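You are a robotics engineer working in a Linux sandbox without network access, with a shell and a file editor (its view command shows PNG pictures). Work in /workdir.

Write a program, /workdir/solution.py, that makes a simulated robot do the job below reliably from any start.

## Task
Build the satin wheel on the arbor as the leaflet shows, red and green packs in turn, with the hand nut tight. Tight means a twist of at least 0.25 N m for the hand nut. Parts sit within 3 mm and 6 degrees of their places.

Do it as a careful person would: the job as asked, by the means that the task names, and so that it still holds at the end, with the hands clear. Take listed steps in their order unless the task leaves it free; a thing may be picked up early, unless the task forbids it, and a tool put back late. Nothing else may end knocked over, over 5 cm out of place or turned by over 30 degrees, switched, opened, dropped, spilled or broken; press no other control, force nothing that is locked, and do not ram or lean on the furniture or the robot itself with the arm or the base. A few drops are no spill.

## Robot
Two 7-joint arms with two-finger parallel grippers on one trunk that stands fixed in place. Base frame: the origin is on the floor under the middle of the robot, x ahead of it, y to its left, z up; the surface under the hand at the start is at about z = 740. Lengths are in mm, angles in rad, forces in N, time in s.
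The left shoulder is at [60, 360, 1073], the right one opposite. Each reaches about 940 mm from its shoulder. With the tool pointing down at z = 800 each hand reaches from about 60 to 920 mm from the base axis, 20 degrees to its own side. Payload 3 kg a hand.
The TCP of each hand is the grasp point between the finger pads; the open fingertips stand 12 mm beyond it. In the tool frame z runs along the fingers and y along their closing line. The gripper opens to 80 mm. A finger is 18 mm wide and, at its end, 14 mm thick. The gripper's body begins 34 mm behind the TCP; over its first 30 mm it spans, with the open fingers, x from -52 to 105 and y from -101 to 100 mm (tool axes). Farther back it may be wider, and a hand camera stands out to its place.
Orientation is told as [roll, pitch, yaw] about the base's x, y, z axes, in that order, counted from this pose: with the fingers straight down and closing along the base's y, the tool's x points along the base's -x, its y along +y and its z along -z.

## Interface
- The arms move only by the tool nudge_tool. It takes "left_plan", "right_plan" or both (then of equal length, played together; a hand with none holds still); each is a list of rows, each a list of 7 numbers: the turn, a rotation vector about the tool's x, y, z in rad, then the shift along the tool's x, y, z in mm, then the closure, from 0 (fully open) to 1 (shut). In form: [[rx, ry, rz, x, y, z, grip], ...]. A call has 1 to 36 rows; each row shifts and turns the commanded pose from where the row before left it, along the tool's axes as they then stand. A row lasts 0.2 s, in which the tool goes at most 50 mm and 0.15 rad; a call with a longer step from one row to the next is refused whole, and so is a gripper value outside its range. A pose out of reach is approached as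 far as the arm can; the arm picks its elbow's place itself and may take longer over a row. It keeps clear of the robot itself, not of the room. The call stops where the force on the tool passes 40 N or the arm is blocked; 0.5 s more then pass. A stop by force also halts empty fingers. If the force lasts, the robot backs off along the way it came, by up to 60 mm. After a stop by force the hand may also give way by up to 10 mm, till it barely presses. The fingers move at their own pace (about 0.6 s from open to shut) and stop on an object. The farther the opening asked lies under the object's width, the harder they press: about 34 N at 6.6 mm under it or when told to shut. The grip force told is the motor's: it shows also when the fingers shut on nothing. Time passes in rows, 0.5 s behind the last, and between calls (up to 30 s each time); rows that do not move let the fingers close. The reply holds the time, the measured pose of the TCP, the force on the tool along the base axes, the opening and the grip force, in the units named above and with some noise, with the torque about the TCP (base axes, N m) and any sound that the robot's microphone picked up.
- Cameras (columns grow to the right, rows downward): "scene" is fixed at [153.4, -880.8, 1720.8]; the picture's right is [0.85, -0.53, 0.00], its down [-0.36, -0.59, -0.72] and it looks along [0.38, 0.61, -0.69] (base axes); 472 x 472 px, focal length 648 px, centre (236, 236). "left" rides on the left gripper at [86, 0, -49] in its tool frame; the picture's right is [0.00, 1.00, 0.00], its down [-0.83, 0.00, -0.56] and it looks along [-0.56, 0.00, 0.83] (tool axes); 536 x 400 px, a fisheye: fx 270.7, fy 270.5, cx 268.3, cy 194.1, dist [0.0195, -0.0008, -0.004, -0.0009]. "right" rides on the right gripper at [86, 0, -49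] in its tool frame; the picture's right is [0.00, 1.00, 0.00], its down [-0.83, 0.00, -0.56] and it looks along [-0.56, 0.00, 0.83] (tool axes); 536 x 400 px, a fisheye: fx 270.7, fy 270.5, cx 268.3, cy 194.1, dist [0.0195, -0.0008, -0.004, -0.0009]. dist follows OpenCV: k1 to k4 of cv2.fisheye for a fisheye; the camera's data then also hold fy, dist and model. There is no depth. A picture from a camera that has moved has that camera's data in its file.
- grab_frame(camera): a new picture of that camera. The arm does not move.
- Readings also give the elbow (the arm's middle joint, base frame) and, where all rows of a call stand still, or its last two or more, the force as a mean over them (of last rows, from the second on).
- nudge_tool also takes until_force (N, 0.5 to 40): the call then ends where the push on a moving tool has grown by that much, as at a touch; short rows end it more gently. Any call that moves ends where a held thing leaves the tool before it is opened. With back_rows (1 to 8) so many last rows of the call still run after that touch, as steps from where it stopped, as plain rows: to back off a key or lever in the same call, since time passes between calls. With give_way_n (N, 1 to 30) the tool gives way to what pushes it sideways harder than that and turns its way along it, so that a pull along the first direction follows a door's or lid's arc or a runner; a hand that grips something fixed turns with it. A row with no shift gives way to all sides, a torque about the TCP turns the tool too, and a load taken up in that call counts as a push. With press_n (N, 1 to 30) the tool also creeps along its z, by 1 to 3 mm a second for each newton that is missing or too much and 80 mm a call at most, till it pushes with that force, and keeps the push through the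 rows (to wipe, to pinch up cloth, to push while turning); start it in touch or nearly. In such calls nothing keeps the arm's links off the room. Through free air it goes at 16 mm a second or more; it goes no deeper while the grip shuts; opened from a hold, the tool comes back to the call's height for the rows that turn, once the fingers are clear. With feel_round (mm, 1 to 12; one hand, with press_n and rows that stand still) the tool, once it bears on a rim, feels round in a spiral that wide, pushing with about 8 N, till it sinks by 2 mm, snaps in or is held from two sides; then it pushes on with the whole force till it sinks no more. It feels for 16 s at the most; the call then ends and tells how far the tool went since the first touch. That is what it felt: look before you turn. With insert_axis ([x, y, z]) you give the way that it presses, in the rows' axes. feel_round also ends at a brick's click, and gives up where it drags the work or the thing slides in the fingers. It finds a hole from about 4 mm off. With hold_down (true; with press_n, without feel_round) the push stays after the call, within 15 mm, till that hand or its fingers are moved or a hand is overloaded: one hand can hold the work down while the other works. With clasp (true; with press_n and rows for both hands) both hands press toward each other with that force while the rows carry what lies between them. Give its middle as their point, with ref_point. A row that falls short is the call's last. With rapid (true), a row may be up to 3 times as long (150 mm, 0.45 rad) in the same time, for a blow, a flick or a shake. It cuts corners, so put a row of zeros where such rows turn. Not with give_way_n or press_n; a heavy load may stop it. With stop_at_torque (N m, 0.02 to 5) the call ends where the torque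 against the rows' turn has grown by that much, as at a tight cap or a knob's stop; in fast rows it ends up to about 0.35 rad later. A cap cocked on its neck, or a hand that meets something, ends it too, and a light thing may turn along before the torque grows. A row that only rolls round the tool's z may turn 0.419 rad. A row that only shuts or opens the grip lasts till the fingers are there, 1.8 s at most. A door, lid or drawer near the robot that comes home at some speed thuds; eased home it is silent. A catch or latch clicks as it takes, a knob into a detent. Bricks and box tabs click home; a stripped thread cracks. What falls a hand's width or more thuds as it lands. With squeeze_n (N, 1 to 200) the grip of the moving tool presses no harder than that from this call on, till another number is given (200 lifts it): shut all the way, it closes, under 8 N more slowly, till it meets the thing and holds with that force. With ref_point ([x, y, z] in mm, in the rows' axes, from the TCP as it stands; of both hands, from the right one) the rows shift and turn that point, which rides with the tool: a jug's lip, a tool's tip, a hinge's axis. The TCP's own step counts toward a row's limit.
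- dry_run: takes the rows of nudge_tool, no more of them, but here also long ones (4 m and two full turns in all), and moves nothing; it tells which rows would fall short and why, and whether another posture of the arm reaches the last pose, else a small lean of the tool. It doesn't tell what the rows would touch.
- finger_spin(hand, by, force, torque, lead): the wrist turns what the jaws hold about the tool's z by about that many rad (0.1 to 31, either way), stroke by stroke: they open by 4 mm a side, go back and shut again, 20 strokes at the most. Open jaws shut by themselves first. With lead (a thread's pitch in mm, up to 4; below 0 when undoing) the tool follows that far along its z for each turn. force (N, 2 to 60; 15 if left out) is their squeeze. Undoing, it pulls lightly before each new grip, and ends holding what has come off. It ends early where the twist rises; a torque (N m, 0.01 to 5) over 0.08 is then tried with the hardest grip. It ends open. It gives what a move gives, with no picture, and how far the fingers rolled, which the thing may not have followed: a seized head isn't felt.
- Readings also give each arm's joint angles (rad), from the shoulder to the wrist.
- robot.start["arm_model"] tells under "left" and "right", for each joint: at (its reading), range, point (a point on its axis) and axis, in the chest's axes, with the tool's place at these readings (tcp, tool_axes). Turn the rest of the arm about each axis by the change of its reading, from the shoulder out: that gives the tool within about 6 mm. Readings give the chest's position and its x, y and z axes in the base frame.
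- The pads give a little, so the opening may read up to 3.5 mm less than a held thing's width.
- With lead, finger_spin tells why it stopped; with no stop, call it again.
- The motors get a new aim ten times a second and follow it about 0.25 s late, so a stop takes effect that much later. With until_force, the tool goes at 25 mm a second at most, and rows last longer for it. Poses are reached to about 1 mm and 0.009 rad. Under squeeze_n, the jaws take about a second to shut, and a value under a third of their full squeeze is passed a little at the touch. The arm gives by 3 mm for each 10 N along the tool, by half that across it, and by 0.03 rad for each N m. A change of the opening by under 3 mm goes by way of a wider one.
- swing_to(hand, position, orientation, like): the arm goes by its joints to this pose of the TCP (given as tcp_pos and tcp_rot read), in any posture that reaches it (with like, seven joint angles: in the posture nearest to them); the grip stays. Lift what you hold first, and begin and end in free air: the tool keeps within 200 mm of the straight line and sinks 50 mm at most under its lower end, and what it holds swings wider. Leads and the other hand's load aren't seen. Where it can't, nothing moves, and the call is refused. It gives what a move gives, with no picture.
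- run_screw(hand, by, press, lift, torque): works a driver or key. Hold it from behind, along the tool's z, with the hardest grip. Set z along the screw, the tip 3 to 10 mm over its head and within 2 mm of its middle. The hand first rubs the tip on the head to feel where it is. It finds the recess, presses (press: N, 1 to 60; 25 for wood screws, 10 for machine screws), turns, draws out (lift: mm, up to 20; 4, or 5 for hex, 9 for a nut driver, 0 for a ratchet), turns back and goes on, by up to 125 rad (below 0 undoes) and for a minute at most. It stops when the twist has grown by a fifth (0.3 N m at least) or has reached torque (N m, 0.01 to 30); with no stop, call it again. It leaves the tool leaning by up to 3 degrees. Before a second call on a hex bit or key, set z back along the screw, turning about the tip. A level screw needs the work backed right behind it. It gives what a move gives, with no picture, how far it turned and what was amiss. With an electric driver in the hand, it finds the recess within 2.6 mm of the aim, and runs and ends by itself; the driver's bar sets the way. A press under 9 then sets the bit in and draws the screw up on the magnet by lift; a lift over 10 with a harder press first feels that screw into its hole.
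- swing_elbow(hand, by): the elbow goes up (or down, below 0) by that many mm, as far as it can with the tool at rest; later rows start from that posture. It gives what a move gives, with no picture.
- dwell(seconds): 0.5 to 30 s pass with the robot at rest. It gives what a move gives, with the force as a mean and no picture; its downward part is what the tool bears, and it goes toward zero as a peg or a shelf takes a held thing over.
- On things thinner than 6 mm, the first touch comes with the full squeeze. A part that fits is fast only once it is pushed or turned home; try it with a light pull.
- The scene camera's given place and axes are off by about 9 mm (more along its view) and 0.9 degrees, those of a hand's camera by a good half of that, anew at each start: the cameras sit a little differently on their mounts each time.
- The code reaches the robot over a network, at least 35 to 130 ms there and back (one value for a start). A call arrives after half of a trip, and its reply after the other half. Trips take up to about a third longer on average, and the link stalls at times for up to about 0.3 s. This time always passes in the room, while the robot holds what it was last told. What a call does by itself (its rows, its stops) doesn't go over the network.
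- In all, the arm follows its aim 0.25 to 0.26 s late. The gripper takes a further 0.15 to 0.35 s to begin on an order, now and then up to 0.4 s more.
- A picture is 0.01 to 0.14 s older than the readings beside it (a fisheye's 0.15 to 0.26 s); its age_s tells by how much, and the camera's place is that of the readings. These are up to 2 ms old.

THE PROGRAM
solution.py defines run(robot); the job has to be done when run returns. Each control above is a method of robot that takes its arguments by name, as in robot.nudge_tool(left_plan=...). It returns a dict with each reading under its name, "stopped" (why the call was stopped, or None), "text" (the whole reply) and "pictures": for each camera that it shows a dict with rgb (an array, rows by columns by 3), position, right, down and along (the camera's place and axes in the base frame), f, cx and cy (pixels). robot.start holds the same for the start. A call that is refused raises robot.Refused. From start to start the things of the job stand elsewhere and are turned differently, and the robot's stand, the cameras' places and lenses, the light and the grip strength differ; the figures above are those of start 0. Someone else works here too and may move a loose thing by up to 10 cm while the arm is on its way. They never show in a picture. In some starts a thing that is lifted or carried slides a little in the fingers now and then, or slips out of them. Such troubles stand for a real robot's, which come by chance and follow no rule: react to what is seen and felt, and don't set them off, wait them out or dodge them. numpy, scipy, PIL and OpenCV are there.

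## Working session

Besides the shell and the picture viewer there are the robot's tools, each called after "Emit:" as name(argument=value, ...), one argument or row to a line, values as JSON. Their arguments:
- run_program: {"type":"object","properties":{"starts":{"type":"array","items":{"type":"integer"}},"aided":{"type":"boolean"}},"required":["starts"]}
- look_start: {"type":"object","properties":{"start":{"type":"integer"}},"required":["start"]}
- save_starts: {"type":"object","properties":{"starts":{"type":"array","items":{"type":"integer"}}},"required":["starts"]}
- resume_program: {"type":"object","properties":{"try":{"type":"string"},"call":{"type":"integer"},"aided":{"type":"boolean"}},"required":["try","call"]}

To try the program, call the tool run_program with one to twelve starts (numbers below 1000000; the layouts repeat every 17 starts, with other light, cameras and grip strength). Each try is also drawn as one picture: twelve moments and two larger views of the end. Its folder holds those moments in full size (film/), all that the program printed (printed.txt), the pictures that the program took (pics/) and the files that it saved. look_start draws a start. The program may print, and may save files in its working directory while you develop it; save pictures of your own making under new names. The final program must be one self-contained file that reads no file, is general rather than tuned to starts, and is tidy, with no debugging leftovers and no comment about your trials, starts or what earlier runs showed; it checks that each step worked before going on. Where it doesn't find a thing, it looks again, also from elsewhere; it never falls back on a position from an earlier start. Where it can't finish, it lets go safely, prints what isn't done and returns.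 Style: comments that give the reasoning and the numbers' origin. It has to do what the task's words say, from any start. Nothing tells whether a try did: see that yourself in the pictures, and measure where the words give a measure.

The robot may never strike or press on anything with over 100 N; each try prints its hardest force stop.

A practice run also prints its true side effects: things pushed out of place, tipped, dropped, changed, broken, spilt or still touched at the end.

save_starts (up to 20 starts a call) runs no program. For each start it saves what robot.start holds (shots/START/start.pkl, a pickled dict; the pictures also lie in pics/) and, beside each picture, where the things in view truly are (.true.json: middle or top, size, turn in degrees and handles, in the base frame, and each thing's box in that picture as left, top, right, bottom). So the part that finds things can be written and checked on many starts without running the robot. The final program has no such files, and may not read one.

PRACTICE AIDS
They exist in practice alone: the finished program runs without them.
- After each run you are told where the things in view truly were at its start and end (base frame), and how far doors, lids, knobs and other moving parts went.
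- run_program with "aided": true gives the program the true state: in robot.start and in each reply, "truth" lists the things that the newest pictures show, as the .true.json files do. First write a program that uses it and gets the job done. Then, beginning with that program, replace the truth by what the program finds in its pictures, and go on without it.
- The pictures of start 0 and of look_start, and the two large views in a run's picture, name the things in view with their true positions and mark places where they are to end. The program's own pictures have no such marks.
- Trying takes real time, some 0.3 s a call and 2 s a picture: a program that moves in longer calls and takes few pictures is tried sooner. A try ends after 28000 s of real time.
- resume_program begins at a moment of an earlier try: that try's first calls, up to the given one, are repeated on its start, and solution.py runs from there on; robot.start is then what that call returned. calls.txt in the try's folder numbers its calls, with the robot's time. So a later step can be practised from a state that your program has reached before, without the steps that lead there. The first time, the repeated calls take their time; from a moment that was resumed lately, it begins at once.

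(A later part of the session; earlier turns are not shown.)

```bash
cd /workdir; ls dev dev/src; wc -l dev/src/*; cat dev/build.sh; cat dev/src/10_base.py dev/src/20_view.py
```

```text
dev:
ba.py
build.sh
cal0.pkl
cam.py
case.py
cases
cases.py
cl.py
drops.py
ed.py
harness.py
layouts.py
lib.py
logs.py
mkcases.py
mkcases16.py
mot.py
ortho.py
overview.py
replay.py
show.py
src
src_old
src_v2
src_v3
src_v4
stress.py
t1.py
t10.py
t11.py
t12.py
t13.py
t14.py
t15.py
t16.py
t17.py
t18.py
t19.py
t2.py
t20.py
t21.py
t22.py
t23.py
t24.py
t25.py
t26.py
t27.py
t28.py
t29.py
t3.py
t30.py
t31.py
t32.py
t33.py
t34.py
t35.py
t36.py
t37.py
t38.py
t39.py
t4.py
t40.py
t41.py
t42.py
t5.py
t6.py
t7.py
t8.py
t9.py
tail_collect.py
tail_survey.py
tail_test.py

dev/src:
10_base.py
20_view.py
30_fit.py
35_parts.py
40_find.py
50_arm.py
60_plan.py
80_job.py
  177 dev/src/10_base.py
  132 dev/src/20_view.py
  100 dev/src/30_fit.py
  250 dev/src/35_parts.py
  286 dev/src/40_find.py
  219 dev/src/50_arm.py
  223 dev/src/60_plan.py
  453 dev/src/80_job.py
 1840 total
#!/bin/bash
# usage: build.sh tail.py ...
cd /workdir; cat dev/src/*.py "$@" > solution.py; python3 -m py_compile solution.py
import collections
import copy
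import functools
import itertools
import math

import cv2
import numpy as np
from scipy import ndimage
from scipy.optimize import least_squares
from scipy.spatial.transform import Rotation

# ----------------------------------------------------------------------------
# Poses and solids (mm and rad; a pose is a 4 x 4 matrix)
# ----------------------------------------------------------------------------

UP = np.array([0.0, 0.0, 1.0])
DEG = math.pi / 180
FINGERS_DOWN = np.diag([-1.0, 1.0, -1.0, 1.0])  # the tool at roll = pitch = yaw = 0


def shift(x=0.0, y=0.0, z=0.0):
    pose = np.eye(4)
    pose[:3, 3] = x, y, z
    return pose


def turn(x=0.0, y=0.0, z=0.0):
    """The pose of a rotation vector."""
    pose = np.eye(4)
    pose[:3, :3] = cv2.Rodrigues(np.array([x, y, z], float))[0]
    return pose


def step(six):
    return shift(*six[:3]) @ turn(*six[3:])


def between(a, b):
    """Shift and rotation vector that lead from pose a to pose b, in a's axes."""
    rel = inverse(a) @ b
    return np.r_[rel[:3, 3], Rotation.from_matrix(rel[:3, :3]).as_rotvec()]


def inverse(pose):
    out = np.eye(4)
    out[:3, :3] = pose[:3, :3].T
    out[:3, 3] = -pose[:3, :3].T @ pose[:3, 3]
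    return out


def raised(pose, by):
    return shift(z=by) @ pose


def at_height(pose, z):
    return raised(pose, z - pose[2, 3])


def apply(pose, points):
    return np.asarray(points, float) @ pose[:3, :3].T + pose[:3, 3]


def unit(v):
    return v / (np.linalg.norm(v, axis=-1, keepdims=True) + 1e-12)


def wrap(angle, period=2 * math.pi):
    return (angle + period / 2) % period - period / 2


def heading(pose):
    return math.atan2(pose[1, 0], pose[0, 0])


def lean(pose):
    """Angle between the pose's z axis and the vertical, whichever end is up."""
    return math.acos(min(1.0, abs(pose[2, 2])))


def apart(a, b):
    return float(np.linalg.norm(a[:3, 3] - b[:3, 3]))


def askew(a, b):
    """The angle by which two poses differ."""
    return math.acos(np.clip(((a[:3, :3] * b[:3, :3]).sum() - 1) / 2, -1, 1))


def circle(radius, z, count=48):
    a = np.arange(count) * 2 * math.pi / count
    return np.c_[radius * np.cos(a), radius * np.sin(a), np.full(count, float(z))]


def lattice(xs, ys, z):
    return np.stack(np.meshgrid(xs, ys, [z], indexing="ij"), axis=-1)[:, :, 0]


class Solid:
    """A box, or a cylinder about its z axis."""

    def __init__(self, pose, half, rounded=False):
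        self.pose, self.half, self.rounded = pose, np.array(half, float), rounded
        self.middle, self.extent = pose[:3, 3], np.abs(pose[:3, :3]) @ self.half

    @staticmethod
    def box(xs, ys, zs):
        span = np.sort([xs, ys, zs], axis=1)
        return Solid(shift(*span.mean(axis=1)), (span[:, 1] - span[:, 0]) / 2)

    @staticmethod
    def cylinder(radius, low, high):
        return Solid(shift(z=(low + high) / 2), (radius, radius, (high - low) / 2), True)

    def at(self, pose):
        return Solid(pose @ self.pose, self.half, self.rounded)

    def distance(self, points):
        """Signed distance of points from the surface."""
        q = np.abs((points - self.pose[:3, 3]) @ self.pose[:3, :3])
        if self.rounded:
            q = np.stack([np.hypot(q[..., 0], q[..., 1]), q[..., 2]], axis=-1) - self.half[1:]
        else:
            q = q - self.half
        return np.linalg.norm(np.maximum(q, 0), axis=-1) + np.minimum(q.max(axis=-1), 0)

    def corners(self):
        if self.rounded:
            own = np.vstack([circle(self.half[0], s * self.half[2]) for s in (-1, 1)])
        else:
            own = np.array(list(itertools.product((-1, 1), repeat=3))) * self.half
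        return apply(self.pose, own)

    def skin(self, spacing):
        """Points all over the surface."""
        grid = np.stack(np.meshgrid(*[np.linspace(-1, 1, math.ceil(2 * h / spacing) + 1)
                                      for h in self.half]), axis=-1).reshape(-1, 3)
        grid = grid[np.abs(grid).max(axis=1) > 0.999]
        if self.rounded:
            grid[:, :2] = unit(grid[:, :2]) * np.abs(grid[:, :2]).max(axis=1, keepdims=True)
        return apply(self.pose, grid * self.half)

    def hides(self, eye, points):
        """Whether the solid lies between the eye and each point."""
        back = inverse(self.pose)
        start, way = apply(back, eye), (points - eye) @ self.pose[:3, :3] + 1e-9
        ends = np.stack([(-self.half - start) / way, (self.half - start) / way])
        first, last = ends.min(axis=0).max(axis=-1), ends.max(axis=0).min(axis=-1)
        if self.rounded:
            a, b = (way[:, :2] ** 2).sum(axis=1), way[:, :2] @ start[:2]
            root = np.sqrt(np.maximum(b * b - a * (start[:2] @ start[:2] - self.half[0] ** 2), 0))
            first, last = np.maximum(first, (-b - root) / a), np.minimum(last, (-b + root) / a)
        return (first < last) & (first < 1) & (last > 0)


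def hidden(eye, points, solids):
    """Whether any of the solids lies between the eye and each point."""
    out = np.zeros(len(points), bool)
    if len(points):
        low, high = np.minimum(points.min(axis=0), eye), np.maximum(points.max(axis=0), eye)
        for solid in solids:
            if (solid.middle + solid.extent > low).all() and (solid.middle - solid.extent < high).all():
                out |= solid.hides(eye, points)
    return out


def room(points, solids, plenty=25.0):
    """The least distance between the points and the solids; more than plenty is not told."""
    low, high = points.min(axis=0) - plenty, points.max(axis=0) + plenty
    least = plenty
    for solid in solids:
        if (solid.middle + solid.extent > low).all() and (solid.middle - solid.extent < high).all():
            near = points[(np.abs(points - solid.middle) < solid.extent + plenty).all(axis=1)]
            least = solid.distance(near).min(initial=least)
    return least


# ----------------------------------------------------------------------------
# The hand
# ----------------------------------------------------------------------------

TABLE_Z = 740.0  # from the task
FULL_OPENING = 80.0
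TIP = 12.0       # the fingertips stand this far beyond the TCP


def finger_solids(opening):
    """Pad, slanted middle and root of both fingers in the tool frame (read off side views)."""
    return [Solid.box((-x, x), (side * (opening / 2 + inner), side * (opening / 2 + outer)), zs)
            for side in (-1, 1)
            for x, inner, outer, zs in ((9, 0, 14, (-7, TIP)), (10, 8, 20, (-14, -7)),
                                        (10.5, 12, 26, (-34, -14)))]


# The rest of the hand: palm, housing, the block on its back, the camera, the camera's
# rod and the wrist. The outer bounds are the task's, the steps are read off side views.
BODY = [Solid.box((-21, 21), (-101, 100), (-60, -34)), Solid.box((-32, 32), (-103, 103), (-108, -60)),
        Solid.box((-52, -20), (-20, 20), (-85, -46)), Solid.box((74, 110), (-18, 18), (-86, -47)),
        Solid.box((30, 76), (-8, 8), (-100, -68)), Solid.cylinder(48, -260, -108)]


# ----------------------------------------------------------------------------
# Pictures
# ----------------------------------------------------------------------------

def ramp(value, low, high):
    return np.clip((value - low) / (high - low), 0, 1)


def sample(image, pixels):
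    """Bilinear values of an image at an array of (column, row) pairs."""
    flat = pixels.reshape(-1, 2).astype(np.float32)
    count = len(flat)
    flat = np.vstack([flat, np.zeros((256 - count % 256, 2), np.float32)]).reshape(-1, 256, 2)
    out = cv2.remap(image, flat, None, cv2.INTER_LINEAR, borderValue=0)
    return out.reshape((-1,) + image.shape[2:])[:count].reshape(pixels.shape[:-1] + image.shape[2:])


class Camera:
    """A hand's fisheye: its lens, its place on the tool, and how it sees the table's colour."""

    def __init__(self, picture, tool):
        axes = np.array([picture["right"], picture["down"], picture["along"]], float).T
        told = shift(*picture["position"])
        told[:3, :3] = Rotation.from_matrix(axes).as_matrix()
        self.mount = inverse(tool) @ told  # off by several mm until it is calibrated
        self.focal = np.array([picture["f"], picture["fy"]])
        self.centre = np.array([picture["cx"], picture["cy"]])
        self.lens = np.r_[np.asarray(picture["dist"], float)[::-1], 1.0]
        # The table fills most of the work area, so the median there is its colour.
        view = View(picture, self, tool, FULL_OPENING)
        pixels = view.project(lattice(np.arange(400, 860, 10), np.arange(-500, 500, 10), TABLE_Z))
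        self.table_colour = np.median(sample(view.rgb, pixels[view.usable(pixels)]), axis=0)


class View:
    """One picture, with the pose of the tool that carried the camera."""

    def __init__(self, picture, camera, tool, opening):
        self.rgb = np.asarray(picture["rgb"], np.float32)
        self.camera, self.tool, self.opening = camera, tool, opening
        self.maps = {}

    @property
    def pose(self):
        return self.tool @ self.camera.mount

    @property
    def eye(self):
        return self.pose[:3, 3]

    def project(self, points, pose=None):
        pose = self.pose if pose is None else pose
        q = (points - pose[:3, 3]) @ pose[:3, :3]
        off = np.hypot(q[..., 0], q[..., 1]) + 1e-9
        angle = np.minimum(np.arctan2(off, q[..., 2]), 1.5)
        bent = angle * np.polyval(self.camera.lens, angle * angle)
        return self.camera.centre + self.camera.focal * q[..., :2] * (bent / off)[..., None]

    def blank_out(self, mask, clouds):
        """A copy of the mask that is 0 over each cloud of points, and for 2 px round it."""
        mask = mask.copy()
        for cloud in clouds:
            outline = cv2.convexHull(self.project(cloud).round().astype(np.int32))
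            cv2.fillConvexPoly(mask, outline, 0)
            cv2.polylines(mask, [outline], True, 0, 4)
        return mask

    def mask(self):
        """1 where the picture shows the room rather than the lens's rim, the palm or a finger."""
        mask = np.zeros(self.rgb.shape[:2], np.float32)
        cv2.circle(mask, tuple(int(c) for c in self.camera.centre), int(1.03 * self.camera.focal[0]), 1, -1)
        mask[:4] = mask[-4:] = mask[:, :4] = mask[:, -4:] = 0
        palm = [Solid.box((-21, 21), (y, y + 25), (-60, -34)) for y in range(-100, 100, 25)]
        return self.blank_out(mask, [apply(self.tool, solid.skin(12)) for solid in finger_solids(self.opening) + palm])

    def without(self, clouds):
        other = copy.copy(self)
        other.mask = self.blank_out(self.mask, clouds)
        return other

    def usable(self, pixels):
        return sample(self.mask, pixels) > 0.99

    def likeness(self, colour):
        """How much each pixel looks like a material, from 0 to 1.

        Hues are log ratios against the table's colour, which takes out the lamp, the
        camera's cast and the shadows. The limits lie midway between the materials' values.
        """
        if colour not in self.maps:
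            level = np.log((cv2.GaussianBlur(self.rgb, (0, 0), 0.7) + 4) / (self.camera.table_colour + 4))
            red, blue, light = level[..., 0] - level[..., 1], level[..., 2] - level[..., 1], level[..., 1]
            grey = ramp(blue - red, 0.06, 0.2) * ramp(red, -0.36, -0.26) * ramp(-blue, -0.5, -0.4)
            glare = ramp(self.rgb[..., 1], 170, 250)  # a glint is clipped, which makes it paler
            self.maps[colour] = {
                "red": lambda: ramp(red, 0.3, 0.7) * ramp(blue, -0.35, -0.15),
                "green": lambda: ramp(-red, 0.3, 0.6) * ramp(-blue, -0.2, 0.0),
                "brass": lambda: ramp(0.45 * glare - blue, 0.4, 0.75),
                "wood": lambda: ramp(-blue, 0.1, 0.25) * ramp(red, 0.05, 0.2),
                "grey": lambda: grey,
                "paper": lambda: ramp(blue - red, 0.03, 0.1),
                "black": lambda: np.maximum(grey * np.interp(-light, (0.1, 0.35, 0.8), (0, 0.6, 1)),
                                            ramp(-light, 0.9, 1.4) * ramp(-abs(red), -0.35, -0.2)),
            }[colour]().astype(np.float32)
        return self.maps[colour]
```

```bash
cd /workdir; cat dev/src/30_fit.py dev/src/35_parts.py
```

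```text
# ----------------------------------------------------------------------------
# Fitting known shapes to the edges in pictures
# ----------------------------------------------------------------------------

class Edge:
    """Points on a shape's edge, each with the edge's direction and the way into the material.

    With a colour, the edge is where that material ends; without, any step in the picture.
    """

    def __init__(self, points, along, inward, colour=None):
        self.points, self.along, self.inward, self.colour = points, along, inward, colour

    def only(self, keep):
        return Edge(self.points[keep], self.along[keep], self.inward[keep], self.colour)


def along_corners(corners, spacing):
    """Evenly spread points, and their directions, on a closed polygon."""
    sides = np.roll(corners, -1, axis=0) - corners
    ends = np.cumsum(np.linalg.norm(sides, axis=1))
    at = np.arange(spacing / 2, ends[-1], spacing)
    side = np.searchsorted(ends, at)
    along = unit(sides[side])
    return corners[side] + sides[side] - along * (ends[side] - at)[:, None], along


def silhouette(corners, eye, colour, spacing):
    """The outline of the corners' convex hull, seen from the eye."""
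    middle = corners.mean(axis=0)
    ahead = unit(middle - eye)
    across = unit(np.cross(ahead, [0.31, 0.95, 0.03]))
    q = (corners - eye) @ np.c_[across, np.cross(ahead, across), ahead]
    hull = cv2.convexHull((q[:, :2] / np.maximum(q[:, 2:], 1)).astype(np.float32), returnPoints=False)
    points, along = along_corners(corners[hull.ravel()], spacing)
    return Edge(points, along, unit(middle - points), colour)


def rim(corners, colour, spacing, hole=False):
    """The border of a level face, given anticlockwise; for a hole the material lies outside."""
    points, along = along_corners(corners, spacing)
    return Edge(points, along, np.cross(UP, along) * (-1 if hole else 1), colour)


def in_picture(view, pose, edge, blockers):
    """The edge's unhidden points, their pixels and their outward normals in the picture."""
    world = apply(pose, edge.points)
    edge = edge.only(view.usable(view.project(world)) & ~hidden(view.eye, world, blockers))
    pixels, ahead, inside = (view.project(apply(pose, edge.points + 0.3 * way))
                             for way in (0, edge.along, edge.inward))
    normals = unit((ahead - pixels)[:, ::-1] * [1, -1])
    normals *= -np.sign(((inside - pixels) * normals).sum(axis=1))[:, None]
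    return edge, pixels, normals


class Sighting:
    """Where one picture really shows an edge: for each point, a line in the picture."""

    def __init__(self, view, pose, edge, blockers, reach):
        edge, pixels, normals = in_picture(view, pose, edge, blockers)
        offsets = np.arange(-reach - 4, reach + 2.1, 0.5)
        scan = pixels[:, None] + offsets[:, None] * normals[:, None]
        slope = np.linalg.norm(ndimage.gaussian_filter1d(sample(view.rgb, scan), 1.3, axis=1, order=1), axis=2)
        merit = np.sqrt(slope)
        if edge.colour:
            # The material has to end here: gone 2 px outside, and there 2 px inside, or 4 px
            # where a bright background bleeds into a shadow.
            like = sample(view.likeness(edge.colour), scan)
            inside = np.maximum(np.roll(like, 4, axis=1), 0.7 * np.roll(like, 8, axis=1))
            merit = merit * np.maximum(inside - np.roll(like, -4, axis=1) - 0.25, 0)
        peak = (slope >= np.roll(slope, 1, axis=1)) & (slope > np.roll(slope, -1, axis=1)) & (slope > 0.8)
        merit *= peak * view.usable(scan) * (np.abs(offsets) <= reach) * np.exp(-0.5 * (offsets / reach) ** 2)
        rows = np.flatnonzero(merit.max(axis=1) > 0)
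        best = merit[rows].argmax(axis=1)
        before, top, after = (slope[rows, best + k] for k in (-1, 0, 1))
        self.offsets = offsets[best] + 0.25 * (after - before) / (2 * top - before - after)
        self.view, self.colour, self.sought = view, edge.colour, len(pixels)
        self.points, self.normals = edge.points[rows], normals[rows]
        self.lines = (pixels[rows] * self.normals).sum(axis=1) + self.offsets

    def misses(self, pose, camera=None):
        return (self.view.project(apply(pose, self.points), camera) * self.normals).sum(axis=1) - self.lines


def solve(misses, spread, scale, start=None):
    """The numbers that bring the misses (px) to zero, each kept within about its spread.

    One Gauss-Newton step with Cauchy weights: misses well over the scale count as outliers.
    """
    start = np.zeros(len(spread)) if start is None else start
    now, x = misses(start), start / spread
    slopes = np.stack([misses(start + 1e-3 * nudge) - now for nudge in np.diag(spread)], axis=1) * 1e3
    at_zero = now - slopes @ x
    for _ in range(8):
        # Neighbouring points share their errors, so each one counts for a fraction only.
        weights = 0.5 / (scale ** 2 + (at_zero + slopes @ x) ** 2)
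        x = np.linalg.solve(slopes.T @ (slopes * weights[:, None]) + np.eye(len(x)), -slopes.T @ (weights * at_zero))
    return x * spread


# ----------------------------------------------------------------------------
# The things of the job. Sizes were measured in close views; z = 0 is the underside.
# ----------------------------------------------------------------------------

PLATE_Z, SHOULDER_Z, SHAFT_Z, STUD_Z = 10.5, 45.0, 115.0, 135.0
BOLTS = [Solid.cylinder(6, 0, 15).at(shift(x, y)) for x in (-46, 46) for y in (-46, 46)]
ARBOR = [Solid.box((-60, 60), (-60, 60), (0, PLATE_Z)), Solid.cylinder(26, 0, 20), Solid.cylinder(20, 0, SHOULDER_Z),
         Solid.cylinder(10, 0, SHAFT_Z), Solid.cylinder(6, 0, STUD_Z)] + BOLTS
RACK_FLOOR, RACK = 8.0, Solid.box((-92, 92), (-40, 40), (0, 17))
# The leaflet, from the middle of its foot line: a card 420 x 300 that leans back by 28 degrees.
LEAFLET = [Solid.box((0, 6), (-210, 210), (0, 301)).at(turn(y=28 * DEG)),
           Solid.box((110, 195), (-210, 210), (0, 200)), Solid.box((20, 195), (-210, 210), (0, 35))]
CHAMFER = 0.6  # at both ends of a bore


def yaws(count, period=2 * math.pi):
    return [turn(z=period * k / count) for k in range(count)]


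def both_ends(height):
    """The two ways to stand for a part that is alike at the top and the bottom."""
    return [np.eye(4), shift(z=height) @ turn(x=math.pi)]


def grounded(kind, attitude, floor=0.0):
    """The pose of a part that rests over the origin in that attitude."""
    middle = attitude[:3, 2] * kind.height / 2
    return shift(-middle[0], -middle[1], floor - apply(attitude, kind.hull)[:, 2].min()) @ attitude


def tipped(angle):
    """The attitude of a part that is tipped about the y axis, with its own x axis along that one."""
    return turn(y=angle) @ turn(z=math.pi / 2)


class Grasp:
    """A pose of the tool in a part's frame, the part's width between the pads, and a cost for a weak hold."""

    def __init__(self, pose, width, cost=0.0):
        self.pose, self.width, self.cost = pose, width, cost

    @staticmethod
    def fan(frame, pitches, width, cost=0.0):
        """Grasps that pitch about the frame's y axis, on which the pads bear 6 mm beyond the TCP."""
        return [Grasp(frame @ turn(y=pitch * DEG) @ shift(z=6) @ FINGERS_DOWN, width, cost) for pitch in pitches]


# Pitches in degrees: to mount a part, to move it, and to turn it over.
SLIGHT, STEEP, ALL_ROUND = range(-24, 25, 12), range(-60, 61, 12), range(-180, 180, 6)


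class Ring:
    """A round part with a bore.

    period: the turn after which it looks the same (0: any turn). sure: the share of its edges
    that has to fit for it to count as seen; on the arbor, half of a ring's outline can be lost in
    the stack's shadow. stages: the attitudes, a quarter turn apart and the upright one first, in
    which it can be put down. outline: the corners of what has its colour; blanks: the outlines on
    its faces that have not.
    """

    period, sure, sure_on_arbor, stages = 0.0, 0.5, 0.37, 1

    def __init__(self, name, colour, radius, height, bore, grip_z):
        self.name, self.colour, self.height, self.bore, self.grip_z = name, colour, height, bore, grip_z
        self.width, self.solids = 2 * radius, [Solid.cylinder(radius, 0, height)]
        self.hull = self.outline = self.solids[0].corners()
        self.blanks, self.ends = [circle(bore, height, 12)], both_ends(height)

    def rests(self):
        """The ways it can lie, as poses over a spot on the table: flat there or on a rack, or on its edge."""
        return [np.eye(4), shift(z=RACK_FLOOR)] + [yaw @ grounded(self, tipped(90 * DEG)) for yaw in yaws(12, math.pi)]

    @functools.lru_cache(None)
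    def grasps(self, mounting):
        """Across a diameter, from the end that is up; on its edge, a ring can be taken from either."""
        return [grasp for end in self.ends for yaw in yaws(24)
                for grasp in Grasp.fan(end @ shift(z=self.grip_z) @ yaw, SLIGHT if mounting else STEEP, self.width)]

    def edges(self, eye):
        edges = [silhouette(self.outline, eye, self.colour, 2)]
        if eye[2] > self.height + 10:
            front = rim(self.outline[self.outline[:, 2] == self.height], None, 2.5)
            lower, upper = (rim(circle(self.bore, z), None, 1.5, hole=True) for z in (CHAMFER, self.height - CHAMFER))
            through = lower.points + (eye - lower.points) * self.height / eye[2]
            edges += [upper, front.only(((eye - front.points) * front.inward).sum(axis=1) < -20),
                      lower.only(np.hypot(through[:, 0], through[:, 1]) < self.bore - 1)]
        return edges


class Nut(Ring):
    """Six lobes, 48 mm over the tips and 42 over the flats, on a steel boss."""

    period, stages = 60 * DEG, 3
    BOSS = Solid.cylinder(15, 0, 10)

    def __init__(self):
        super().__init__("hand nut", "black", 24, 26, 6.5, 16)
        a = np.arange(72) * 5 * DEG
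        lobes = (22.3 + 1.7 * np.cos(6 * a))[:, None] * np.c_[np.cos(a), np.sin(a)]
        self.width, self.outline = 42, np.vstack([np.c_[lobes, np.full(72, z)] for z in (10, self.height)])
        self.solids, self.ends = [self.BOSS, Solid.cylinder(24, 10, self.height)], [np.eye(4)]
        self.blanks.append(circle(15, 0, 24))
        self.hull = np.vstack([self.outline, self.blanks[1]])

    def rests(self):
        """On either face, on two lobes, or on two lobes and the rim of the boss."""
        return ([yaw @ grounded(self, tipped(angle * DEG), floor)
                 for angle in (0, 180) for floor in (0, RACK_FLOOR) for yaw in yaws(4, self.period)]
                + [yaw @ grounded(self, tipped(angle * DEG)) for angle in (59, 90) for yaw in yaws(24)])

    @functools.lru_cache(None)
    def grasps(self, mounting):
        """To be screwed on, it is held across the flats and along the tool's axis; else also by the tips."""
        holds = [(yaw, self.width, 0) for yaw in yaws(12)[::2]]
        holds += [] if mounting else [(yaw, 48, 1) for yaw in yaws(12)[1::2]]
        return [grasp for yaw, width, cost in holds
                for grasp in Grasp.fan(shift(z=self.grip_z) @ yaw, [0] if mounting else ALL_ROUND, width, cost)]

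    def edges(self, eye):
        edges = super().edges(eye)
        if eye[2] < 0:
            edges = [edges[0].only(~Solid.cylinder(17, 0, 10).hides(eye, edges[0].points)),
                     rim(circle(15, CHAMFER), None, 2)]
        return edges


class Hub(Ring):
    """Its polished side mirrors the table, so only its top has a colour of its own."""

    period, sure, sure_on_arbor = 45 * DEG, 0.75, 0.75
    CHAMBER = 20.8  # from the axis to the middle of a slot's wide part

    def __init__(self):
        super().__init__("hub", "grey", 29, 40, 10.4, 31)
        self.outline = circle(29, self.height)
        slot = [(28.9, -2.3), (24.3, -2.3), (24.3, -4.5), (17.3, -4.5)]
        slot = np.c_[slot + [(x, -y) for x, y in slot[::-1]], np.full(8, self.height)]
        self.top = np.vstack([apply(yaw, np.vstack([slot, self.outline[1:6]])) for yaw in yaws(8)])

    def rests(self):
        return super().rests()[:2]

    def edges(self, eye):
        side = silhouette(self.hull, eye, None, 2.5)
        return [rim(self.top, None, 1.5), side.only(side.points[:, 2] < self.height - 1)]


class Pack:
    """Fleece sheets in a clamp with a T-shaped foot; x runs from the foot to the fleece's end."""

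    period, sure, sure_on_arbor, stages = 2 * math.pi, 0.6, 0.6, 2
    length, width, height = 60.0, 16.0, 39.0
    FLEECE = Solid.box((-10.3, 30), (-7.8, 7.8), (0, 39))
    CLAMP = Solid.box((-17, -10.3), (-5.9, 5.9), (0, 39))
    HEAD = Solid.box((-30, -24), (-4, 4), (3.2, 35.8))  # without its tapered ends
    solids, blanks, ends = [FLEECE, CLAMP, HEAD], [], both_ends(height)

    def __init__(self, colour):
        self.name, self.colour = colour + " pack", colour
        self.hull = np.vstack([solid.corners() for solid in self.solids])
        # The sheets' edges are rounded.
        self.outline = np.vstack([Solid(self.FLEECE.pose, half).corners()
                                  for half in self.FLEECE.half - 0.6 * (1 - np.eye(3))])

    def rests(self):
        """Upright or on its side, on the table or a rack; or with one end or one edge up on something.

        The fleece is a square slab, so these leave open at which of its edges the foot is.
        """
        ways = [shift(z=z) @ turn(*np.multiply(attitude, DEG)) @ inverse(self.FLEECE.pose) for z, attitude in (
            (19.5, (0, 0)), (27.5, (0, 0)), (27, (0, 17)), (27, (0, -17)),
            (8, (90, 0)), (21, (90, 0)), (16, (65, 0)), (16, (115, 0)))]
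        return [yaw @ way for way in ways for yaw in yaws(12, math.pi)]

    @functools.lru_cache(None)
    def grasps(self, mounting):
        """By the fleece's sides: deep for a firm hold, or high up for the narrow gaps between two packs.

        To be mounted, the foot has to face the camera. Held by its ends instead, a pack that
        lies on its side can be stood up by pitching the tool; held across, it can at least be moved.
        """
        holds = [(shift(12, 0, 23), self.width, 0), (shift(10, 0, 30), self.width, 0.6)]
        if mounting:
            return [grasp for frame, width, cost in holds for grasp in Grasp.fan(frame, SLIGHT, width, cost)]
        holds += [(shift(10, 0, 19.5) @ turn(x=90 * DEG), self.height, 1.8)]
        holds += [(shift(z=z) @ turn(z=90 * DEG), self.length, cost) for z, cost in ((19.5, 1.8), (10, 2.4), (29, 2.4))]
        return [grasp for frame, width, cost in holds for flip in yaws(2)
                for grasp in Grasp.fan(frame @ flip, ALL_ROUND, width, cost)]

    def edges(self, eye):
        # Seen from the foot's side, too little of the fleece shows beside the clamp to tell its colour.
        fleece = silhouette(self.outline, eye, self.colour, 2)
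        edges = [fleece.only(~hidden(eye, fleece.points, [Solid(self.CLAMP.pose, (3, 8, 19)), self.HEAD]))]
        near = np.linalg.norm(eye) < 200  # only then are the foot's edges some pixels apart
        for order, spacing in (([1, 3, 7, 5], 0.7), ([0, 4, 6, 2], 0.7), ([0, 1, 5, 4], 2), ([2, 6, 7, 3], 2)):
            face = self.CLAMP.corners()[order]  # the clamp's top, bottom and sides
            outward = unit(face.mean(axis=0) - self.CLAMP.middle)
            if (eye - face[0]) @ outward > 15:
                points, along = along_corners(face, spacing)
                border = Edge(points, along, np.cross(along, outward))
                seam = border.only(border.inward[:, 0] < -0.5)
                edges.append(Edge(seam.points, seam.along, -seam.inward, self.colour))
                edges += [border] if near else []
        if near:
            head = silhouette(self.HEAD.corners(), eye, None, 1.2)
            edges.append(head.only((head.points[:, 2] < 35) & ~hidden(eye, head.points, self.solids[:2])))
        return edges


FLANGE = Ring("flange", "black", 29, 10, 10.4, 7.5)
COLLAR = Ring("brass collar", "brass", 16, 12, 10.6, 7.5)
HUB, NUT, RED, GREEN = Hub(), Nut(), Pack("red"), Pack("green")


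class Part:
    def __init__(self, kind, pose):
        self.kind, self.pose = kind, pose

    @property
    def middle(self):
        return apply(self.pose, UP * self.kind.height / 2)

    @property
    def solids(self):
        return placed(self.kind.solids, self.pose)

    @property
    def skin(self):
        return np.vstack([solid.skin(8) for solid in self.solids])

    @property
    def lowest(self):
        return apply(self.pose, self.kind.hull)[:, 2].min()

    @property
    def tip(self):
        """The angle by which it is off upright."""
        return math.acos(np.clip(self.pose[2, 2], -1, 1))

    def right_way_up(self):
        """Tell the pose with its z axis up, if the part is alike at both ends."""
        self.pose = max((self.pose @ end for end in self.kind.ends), key=lambda pose: pose[2, 2])
        return self


def placed(solids, pose):
    return [solid.at(pose) for solid in solids]
```

```bash
cd /workdir; cat dev/src/40_find.py
```

```text
# ----------------------------------------------------------------------------
# Finding things on the table
# ----------------------------------------------------------------------------

CELL = 3.0
PLAN_X, PLAN_Y = np.arange(300, 1020, CELL), np.arange(-700, 700, CELL)


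def plan(views, colour, z):
    """A map of the level z: how much the pictures agree that the material is there."""
    spots = lattice(PLAN_X, PLAN_Y, z)
    total, weight = np.zeros(spots.shape[:2]), np.full(spots.shape[:2], 1e-6)
    for view in views:
        steep = unit(view.eye - spots)[..., 2]
        near = steep > 0.5  # flatter sights could meet the other hand
        pixels = view.project(spots[near])
        share = view.usable(pixels) * steep[near] ** 3
        total[near] += share * sample(view.likeness(colour), pixels)
        weight[near] += share
    return (total / weight).astype(np.float32)


def peaks(chart, blur, least):
    """Places in a plan where the material is densest, the best first."""
    smooth = cv2.GaussianBlur(chart, (0, 0), blur / CELL)
    i, j = np.nonzero((smooth == ndimage.maximum_filter(smooth, 7)) & (smooth > least))
    return [np.array([PLAN_X[i[k]], PLAN_Y[j[k]], TABLE_Z]) for k in np.argsort(-smooth[i, j])]


def best_place(chart, inside, around, angles):
    """Score and pose at which a plan is fullest under one box and emptiest in a larger one round it."""
    axis = np.arange(-240, 241, CELL)
    found = []
    for angle in angles:
        spots = apply(turn(z=-angle), lattice(axis, axis, 1))
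        core = inside.distance(spots) < 0
        band = (around.distance(spots) < 0) & ~core
        match = cv2.filter2D(chart, -1, core / core.sum() - band / band.sum())
        i, j = np.unravel_index(match.argmax(), match.shape)
        found.append((match[i, j], shift(PLAN_X[i], PLAN_Y[j], TABLE_Z) @ turn(z=angle)))
    return max(found, key=lambda item: item[0])


def find_arbor(views):
    score, pose = best_place(plan(views, "grey", TABLE_Z + PLATE_Z), ARBOR[0], Solid.box((-80, 80), (-80, 80), (0, 2)),
                             np.arange(-45, 45, 7.5) * DEG)
    return pose if score > 0.5 else None


def find_leaflet(views):
    """It faces the robot, and its foot line parts paper from table."""
    score, pose = best_place(plan(views, "paper", TABLE_Z), Solid.box((0, 21), (-210, 210), (0, 2)),
                             Solid.box((-21, 21), (-235, 235), (0, 2)), np.arange(-20, 21, 2) * DEG)
    return pose if score > 0.4 else None


def find_racks(views):
    chart, racks = plan(views, "wood", TABLE_Z + RACK_FLOOR), []
    while True:
        score, pose = best_place(chart, RACK, Solid.box((-104, 104), (-52, 52), (0, 2)), np.arange(0, 180, 3) * DEG)
        if score < 0.3:
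            return racks
        racks.append(pose)
        chart[RACK.at(pose).distance(lattice(PLAN_X, PLAN_Y, TABLE_Z + 1)) < 10] = 0


def arbor_edges(eye):
    """The arbor's sharp edges as the eye sees them; the plate's come first.

    Only the plate's far edges are used: at the near ones its side blurs into its shadow.
    """
    plate = rim(apply(turn(z=45 * DEG), circle(59 * math.sqrt(2), PLATE_Z, 4)), "grey", 4)
    plate = plate.only(((eye - plate.points) * plate.inward).sum(axis=1) > 0)
    shoulder = rim(circle(20.1, SHOULDER_Z - 0.4), None, 2)
    shaft = silhouette(Solid.cylinder(10, SHOULDER_Z, SHAFT_Z - 2).corners(), eye, None, 3)
    return [plate.only(~Solid.cylinder(23, 0, STUD_Z).hides(eye, plate.points)),
            shoulder.only(~Solid.cylinder(10.2, SHOULDER_Z + 0.5, STUD_Z).hides(eye, shoulder.points)),
            shaft.only(np.abs(shaft.along[:, 2]) > 0.9), rim(circle(4.95, STUD_Z), None, 1.5)]


def calibrate(views, arbor):
    """Fit the camera's mount and the arbor's place together, from views all round the arbor.

    Returns the arbor's pose and the share of its edges that the pictures then confirm.
    """
    camera = views[0].camera
    for reach in (24, 16, 12, 8, 5, 3, 2, 2):
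        # While the error is large, only the plate's edges cannot be mistaken for others.
        sightings = [Sighting(view, arbor, edge, [], reach) for view in views
                     for edge in arbor_edges(apply(inverse(arbor), view.eye))[:1 if reach > 6 else None]]

        def moved(x):
            return arbor @ shift(x[6], x[7]) @ turn(z=x[8])

        x = solve(lambda x: np.concatenate([s.misses(moved(x), s.view.pose @ step(x[:6])) for s in sightings]),
                     np.array([5, 5, 8, 0.02, 0.02, 0.02, 8, 8, 0.05]), 0.2 * reach)
        camera.mount, arbor = camera.mount @ step(x[:6]), moved(x)
    return arbor, sum((np.abs(s.misses(arbor)) < 1).sum() for s in sightings) / sum(s.sought for s in sightings)


def refine(part, views, blockers, spread, reaches=(6, 4, 3, 2, 2), axes=None):
    """Move a part to where the pictures show its edges. Returns the share of them that fit.

    spread: how far it may be off in shift and turn, along the given axes (else the base's).
    """
    frame = shift(*part.middle)
    frame[:3, :3] = np.eye(3) if axes is None else axes[:3, :3]
    own, total = inverse(frame) @ part.pose, np.zeros(6)
    # The shapes are true to about 0.25 mm, which from close by is no longer lost in a pixel.
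    slack = 0.75 + 0.25 * max(view.camera.focal[0] / np.linalg.norm(view.eye - part.middle) for view in views)
    for reach in reaches:
        sightings = []
        for view in views:
            edges = part.kind.edges(apply(inverse(part.pose), view.eye))
            coloured = [edge for edge in edges if edge.colour]
            # Far from the fit, an edge of no particular colour is easily taken for another.
            sightings += [Sighting(view, part.pose, edge, blockers, reach * slack)
                          for edge in (coloured if coloured and reach > 3 else edges)]
        total = solve(lambda x: np.concatenate([s.misses(frame @ step(x) @ own) for s in sightings]),
                      np.array(spread) + 1e-4, 0.25 * reach * slack, total)
        part.pose = frame @ step(total) @ own
    judged = [s for s in sightings if s.colour]  # the surer ones, where there are enough of them
    judged = judged if sum(s.sought for s in judged) >= 20 else sightings
    fitting = sum((np.abs(s.misses(part.pose)) < 1.2 * slack).sum() for s in judged)
    return fitting / max(20, sum(s.sought for s in judged))


class Patch:
    """The table round a spot as one picture shows it: above 0 where it has the colour, below where not."""

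    STEP, SIZE, SLIDE = 1.5, 40, 12  # mm a cell; cells from the middle of a template, and beyond it

    def __init__(self, view, spot, colour):
        self.eye, self.spot = view.eye, spot
        axis = np.arange(-self.SIZE - self.SLIDE, self.SIZE + self.SLIDE + 1) * self.STEP
        pixels = view.project(spot + lattice(axis, axis, 0))
        # Missing colour counts for less than present colour, as a pack's foot can hide half of its fleece.
        self.evidence = ((sample(view.likeness(colour), pixels) - 0.33) * view.usable(pixels)).astype(np.float32)

    def response(self, part):
        """How much colour the part's silhouette covers, for each slide of it over the patch."""
        image, outline = np.zeros((2 * self.SIZE + 1,) * 2, np.float32), apply(part.pose, part.kind.outline)
        blanks = [apply(part.pose, blank) for blank in part.kind.blanks]
        facing = [blank for blank in blanks if (blank.mean(axis=0) - part.middle) @ (self.eye - part.middle) > 0]
        for corners in [outline] + facing:
            flat = self.eye + (corners - self.eye) * (self.spot[2] - self.eye[2]) / (corners[:, 2:] - self.eye[2])
            cells = ((flat - self.spot)[:, 1::-1] / self.STEP + self.SIZE) * 16
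            cv2.fillConvexPoly(image, cv2.convexHull(cells.round().astype(np.int32)), int(corners is outline), shift=4)
        return cv2.matchTemplate(self.evidence, image, cv2.TM_CCORR)


def best_views(views, spot, count=4):
    """The nearest of the views that look down steeply on the spot."""
    good = [view for view in views if unit(view.eye - spot)[2] > 0.65 and view.usable(view.project(spot))]
    return sorted(good, key=lambda view: np.linalg.norm(view.eye - spot) / unit(view.eye - spot)[2])[:count]


def guesses(kinds, views, spot):
    """Parts whose silhouettes explain the colour near a spot: the best first, one for each way to lie."""
    patches = [Patch(view, spot + UP * kinds[0].outline[:, 2].mean(), kinds[0].colour) for view in views]
    scored, best = [], {}
    for part in (Part(kind, shift(*spot) @ rest) for kind in kinds for rest in kind.rests()):
        response = sum(patch.response(part) for patch in patches)
        cell = np.array(np.unravel_index(response.argmax(), response.shape))
        scored.append((response.max(), Part(part.kind, shift(*(cell - Patch.SLIDE) * Patch.STEP) @ part.pose)))
    for score, part in sorted(scored, key=lambda item: -item[0]):
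        if score > 0:
            best.setdefault((part.kind, *part.pose[2].round(2)[2:]), part)
    return list(best.values())


def turn_hub(hub, views, blockers):
    """Set the hub's turn: its slots are darker than the lands between them."""
    ring = apply(hub.pose, circle(Hub.CHAMBER, HUB.height, 96))
    wave, total = np.exp(2j * math.pi * 8 * np.arange(96) / 96), 0
    for view in views:
        pixels = view.project(ring)
        seen = view.usable(pixels) & ~hidden(view.eye, ring, blockers)
        if seen.any():
            level = np.log(sample(view.rgb, pixels[seen]).sum(axis=1) + 10)
            total += (level.mean() - level) @ wave[seen]
    hub.pose = hub.pose @ turn(z=np.angle(total) / 8)


def bare_foot(pack, views):
    """How much the top of a pack's clamp looks like metal."""
    faces = pack.pose[2, :3]
    half = np.where(np.abs(faces) == np.abs(faces).max(), 0, Pack.CLAMP.half - 1.5)
    top = Pack.CLAMP.middle + np.sign(faces) * (half == 0) * Pack.CLAMP.half
    points = apply(pack.pose, Solid(shift(*top), half).skin(3))
    return np.mean([sample(view.likeness("grey"), view.project(points)).mean() for view in views])


def turn_pack(pack, views):
    """Put the foot at that edge of the fleece where metal shows, and the pack's z up if it stands."""
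    ways = [Part(pack.kind, pack.pose @ Pack.FLEECE.pose @ turn(y=k * math.pi / 2) @ inverse(Pack.FLEECE.pose))
            for k in range(4)]
    pack.pose = max(ways, key=lambda way: bare_foot(way, views) - (way.lowest < TABLE_Z - 8)).right_way_up().pose


# Spreads for refine. Between the pads a part can only slide and pitch, along the tool's axes.
ANYHOW, ON_ITS_FLOOR = (6, 6, 5, 0.15, 0.15, 0.15), (6, 6, 0, 0, 0, 0.15)
ON_THE_ARBOR, IN_THE_FINGERS = (0.4, 0.4, 5, 0.02, 0.02, 0.1), np.array([4, 0.3, 4, 0.01, 0.15, 0.01])
FROM_CLOSE = (9, 6, 4, 3, 2, 2)  # its reaches for a picture from about 100 mm, where 1 mm is 3 px


def pin_down(part, views, bench):
    """Turn a guess into a pose. Returns the share of the edges that fit, and the part."""
    blockers = bench.fixtures()
    if part.kind is HUB:
        turn_hub(part, views, blockers)
    if isinstance(part.kind, Pack):
        refine(part, views, blockers, ANYHOW, (6, 4, 3))
        turn_pack(part, views)
    share = refine(part, views, blockers, ANYHOW)
    if part.right_way_up().tip < 8 * DEG:
        # Level, it most likely stands on what is under it; knowing that sharpens the rest.
        level = Part(part.kind, shift(*part.middle[:2], bench.floor_under(part.middle)) @ turn(z=heading(part.pose)))
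        level_share = refine(level, views, blockers, ON_ITS_FLOOR)
        if level_share > share - 0.1:
            return level_share, level
    # Few things lie aslant, and none sinks into the table.
    return share - 0.05 - 0.5 * ramp(TABLE_Z - part.lowest, 3, 8), part


def identify(kinds, views, spot, bench):
    """Fits of the best guesses at a spot, until one is beyond doubt."""
    views, fits = best_views(views, spot + 10 * UP), []
    for part in guesses(kinds, views, spot)[:3] if views else []:
        fits.append(pin_down(part, views, bench))
        if fits[-1][0] > 0.9:
            break
    return fits


def find_parts(views, bench, wanted):
    """The loose parts that the views show: the clearest ones, as many as are wanted of each kind."""
    found, solids, wanted = [], bench.blockers(), list(wanted)
    # A fixture hides what is behind it and lends its colour to what is before it; the low plate lends only grey.
    tall = [solid.skin(20) for solid in solids if solid.middle[2] > TABLE_Z + 8]
    views = [view.without(tall) for view in views]
    for kinds, blur, least in (((RED,), 5, 0.3), ((GREEN,), 5, 0.3), ((COLLAR,), 8, 0.2),
                               ((FLANGE, NUT), 13, 0.22), ((HUB,), 13, 0.35)):
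        if not set(kinds) & set(wanted):
            continue
        if HUB in kinds:
            views = [view.without([ARBOR[0].at(bench.arbor).skin(20)]) for view in views]
        for spot in peaks(plan(views, kinds[0].colour, TABLE_Z + kinds[0].outline[:, 2].mean()), blur, least):
            known = solids + [solid for share, part in found if share > 0.8 for solid in part.solids]
            if abs(spot[1]) < 600 and room(spot[None] + 20 * UP, known) > 3:
                found += identify(kinds, views, spot, bench)
    parts = []
    for share, part in sorted(found, key=lambda item: -item[0]):
        # What would stand inside another thing is a picture on the leaflet, or a part seen twice.
        alone = room(part.skin, solids) > -3 and room(part.middle[None], solids) > 0
        if part.kind in wanted and share > part.kind.sure and alone:
            wanted.remove(part.kind)
            parts.append(part)
            solids += part.solids
    return parts


def slotted(ring, views, blockers):
    """Whether the hub's slots show on a ring's face. They give steps of over 15 %, a flange's face under 7 %."""
    face, steps = apply(ring.pose, circle(Hub.CHAMBER, ring.kind.height, 96)), []
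    for view in views:
        level = np.log(sample(view.rgb, view.project(face)).sum(axis=1) + 10)
        steps += list(np.abs(level - np.roll(level, 1))[~hidden(view.eye, face, blockers)])
    return np.percentile(steps + [0], 75) > 0.1


def find_on_arbor(kind, seat, views, blockers):
    """The part, if the pictures show one on that seat or stuck on the way down to it."""
    found, best = None, kind.sure_on_arbor
    for z, yaw in itertools.product(range(0, 45, 8), yaws(4 if kind is NUT else 1, NUT.period)):
        part = Part(kind, raised(seat, z) @ yaw)
        if kind is HUB:
            turn_hub(part, views, blockers)
        share = refine(part, views, blockers, ON_THE_ARBOR)
        if share > best and not (kind is FLANGE and slotted(part, views, blockers)):  # the hub has the same outline
            found, best = part, share
        if best > 0.8:
            break
    return found
```

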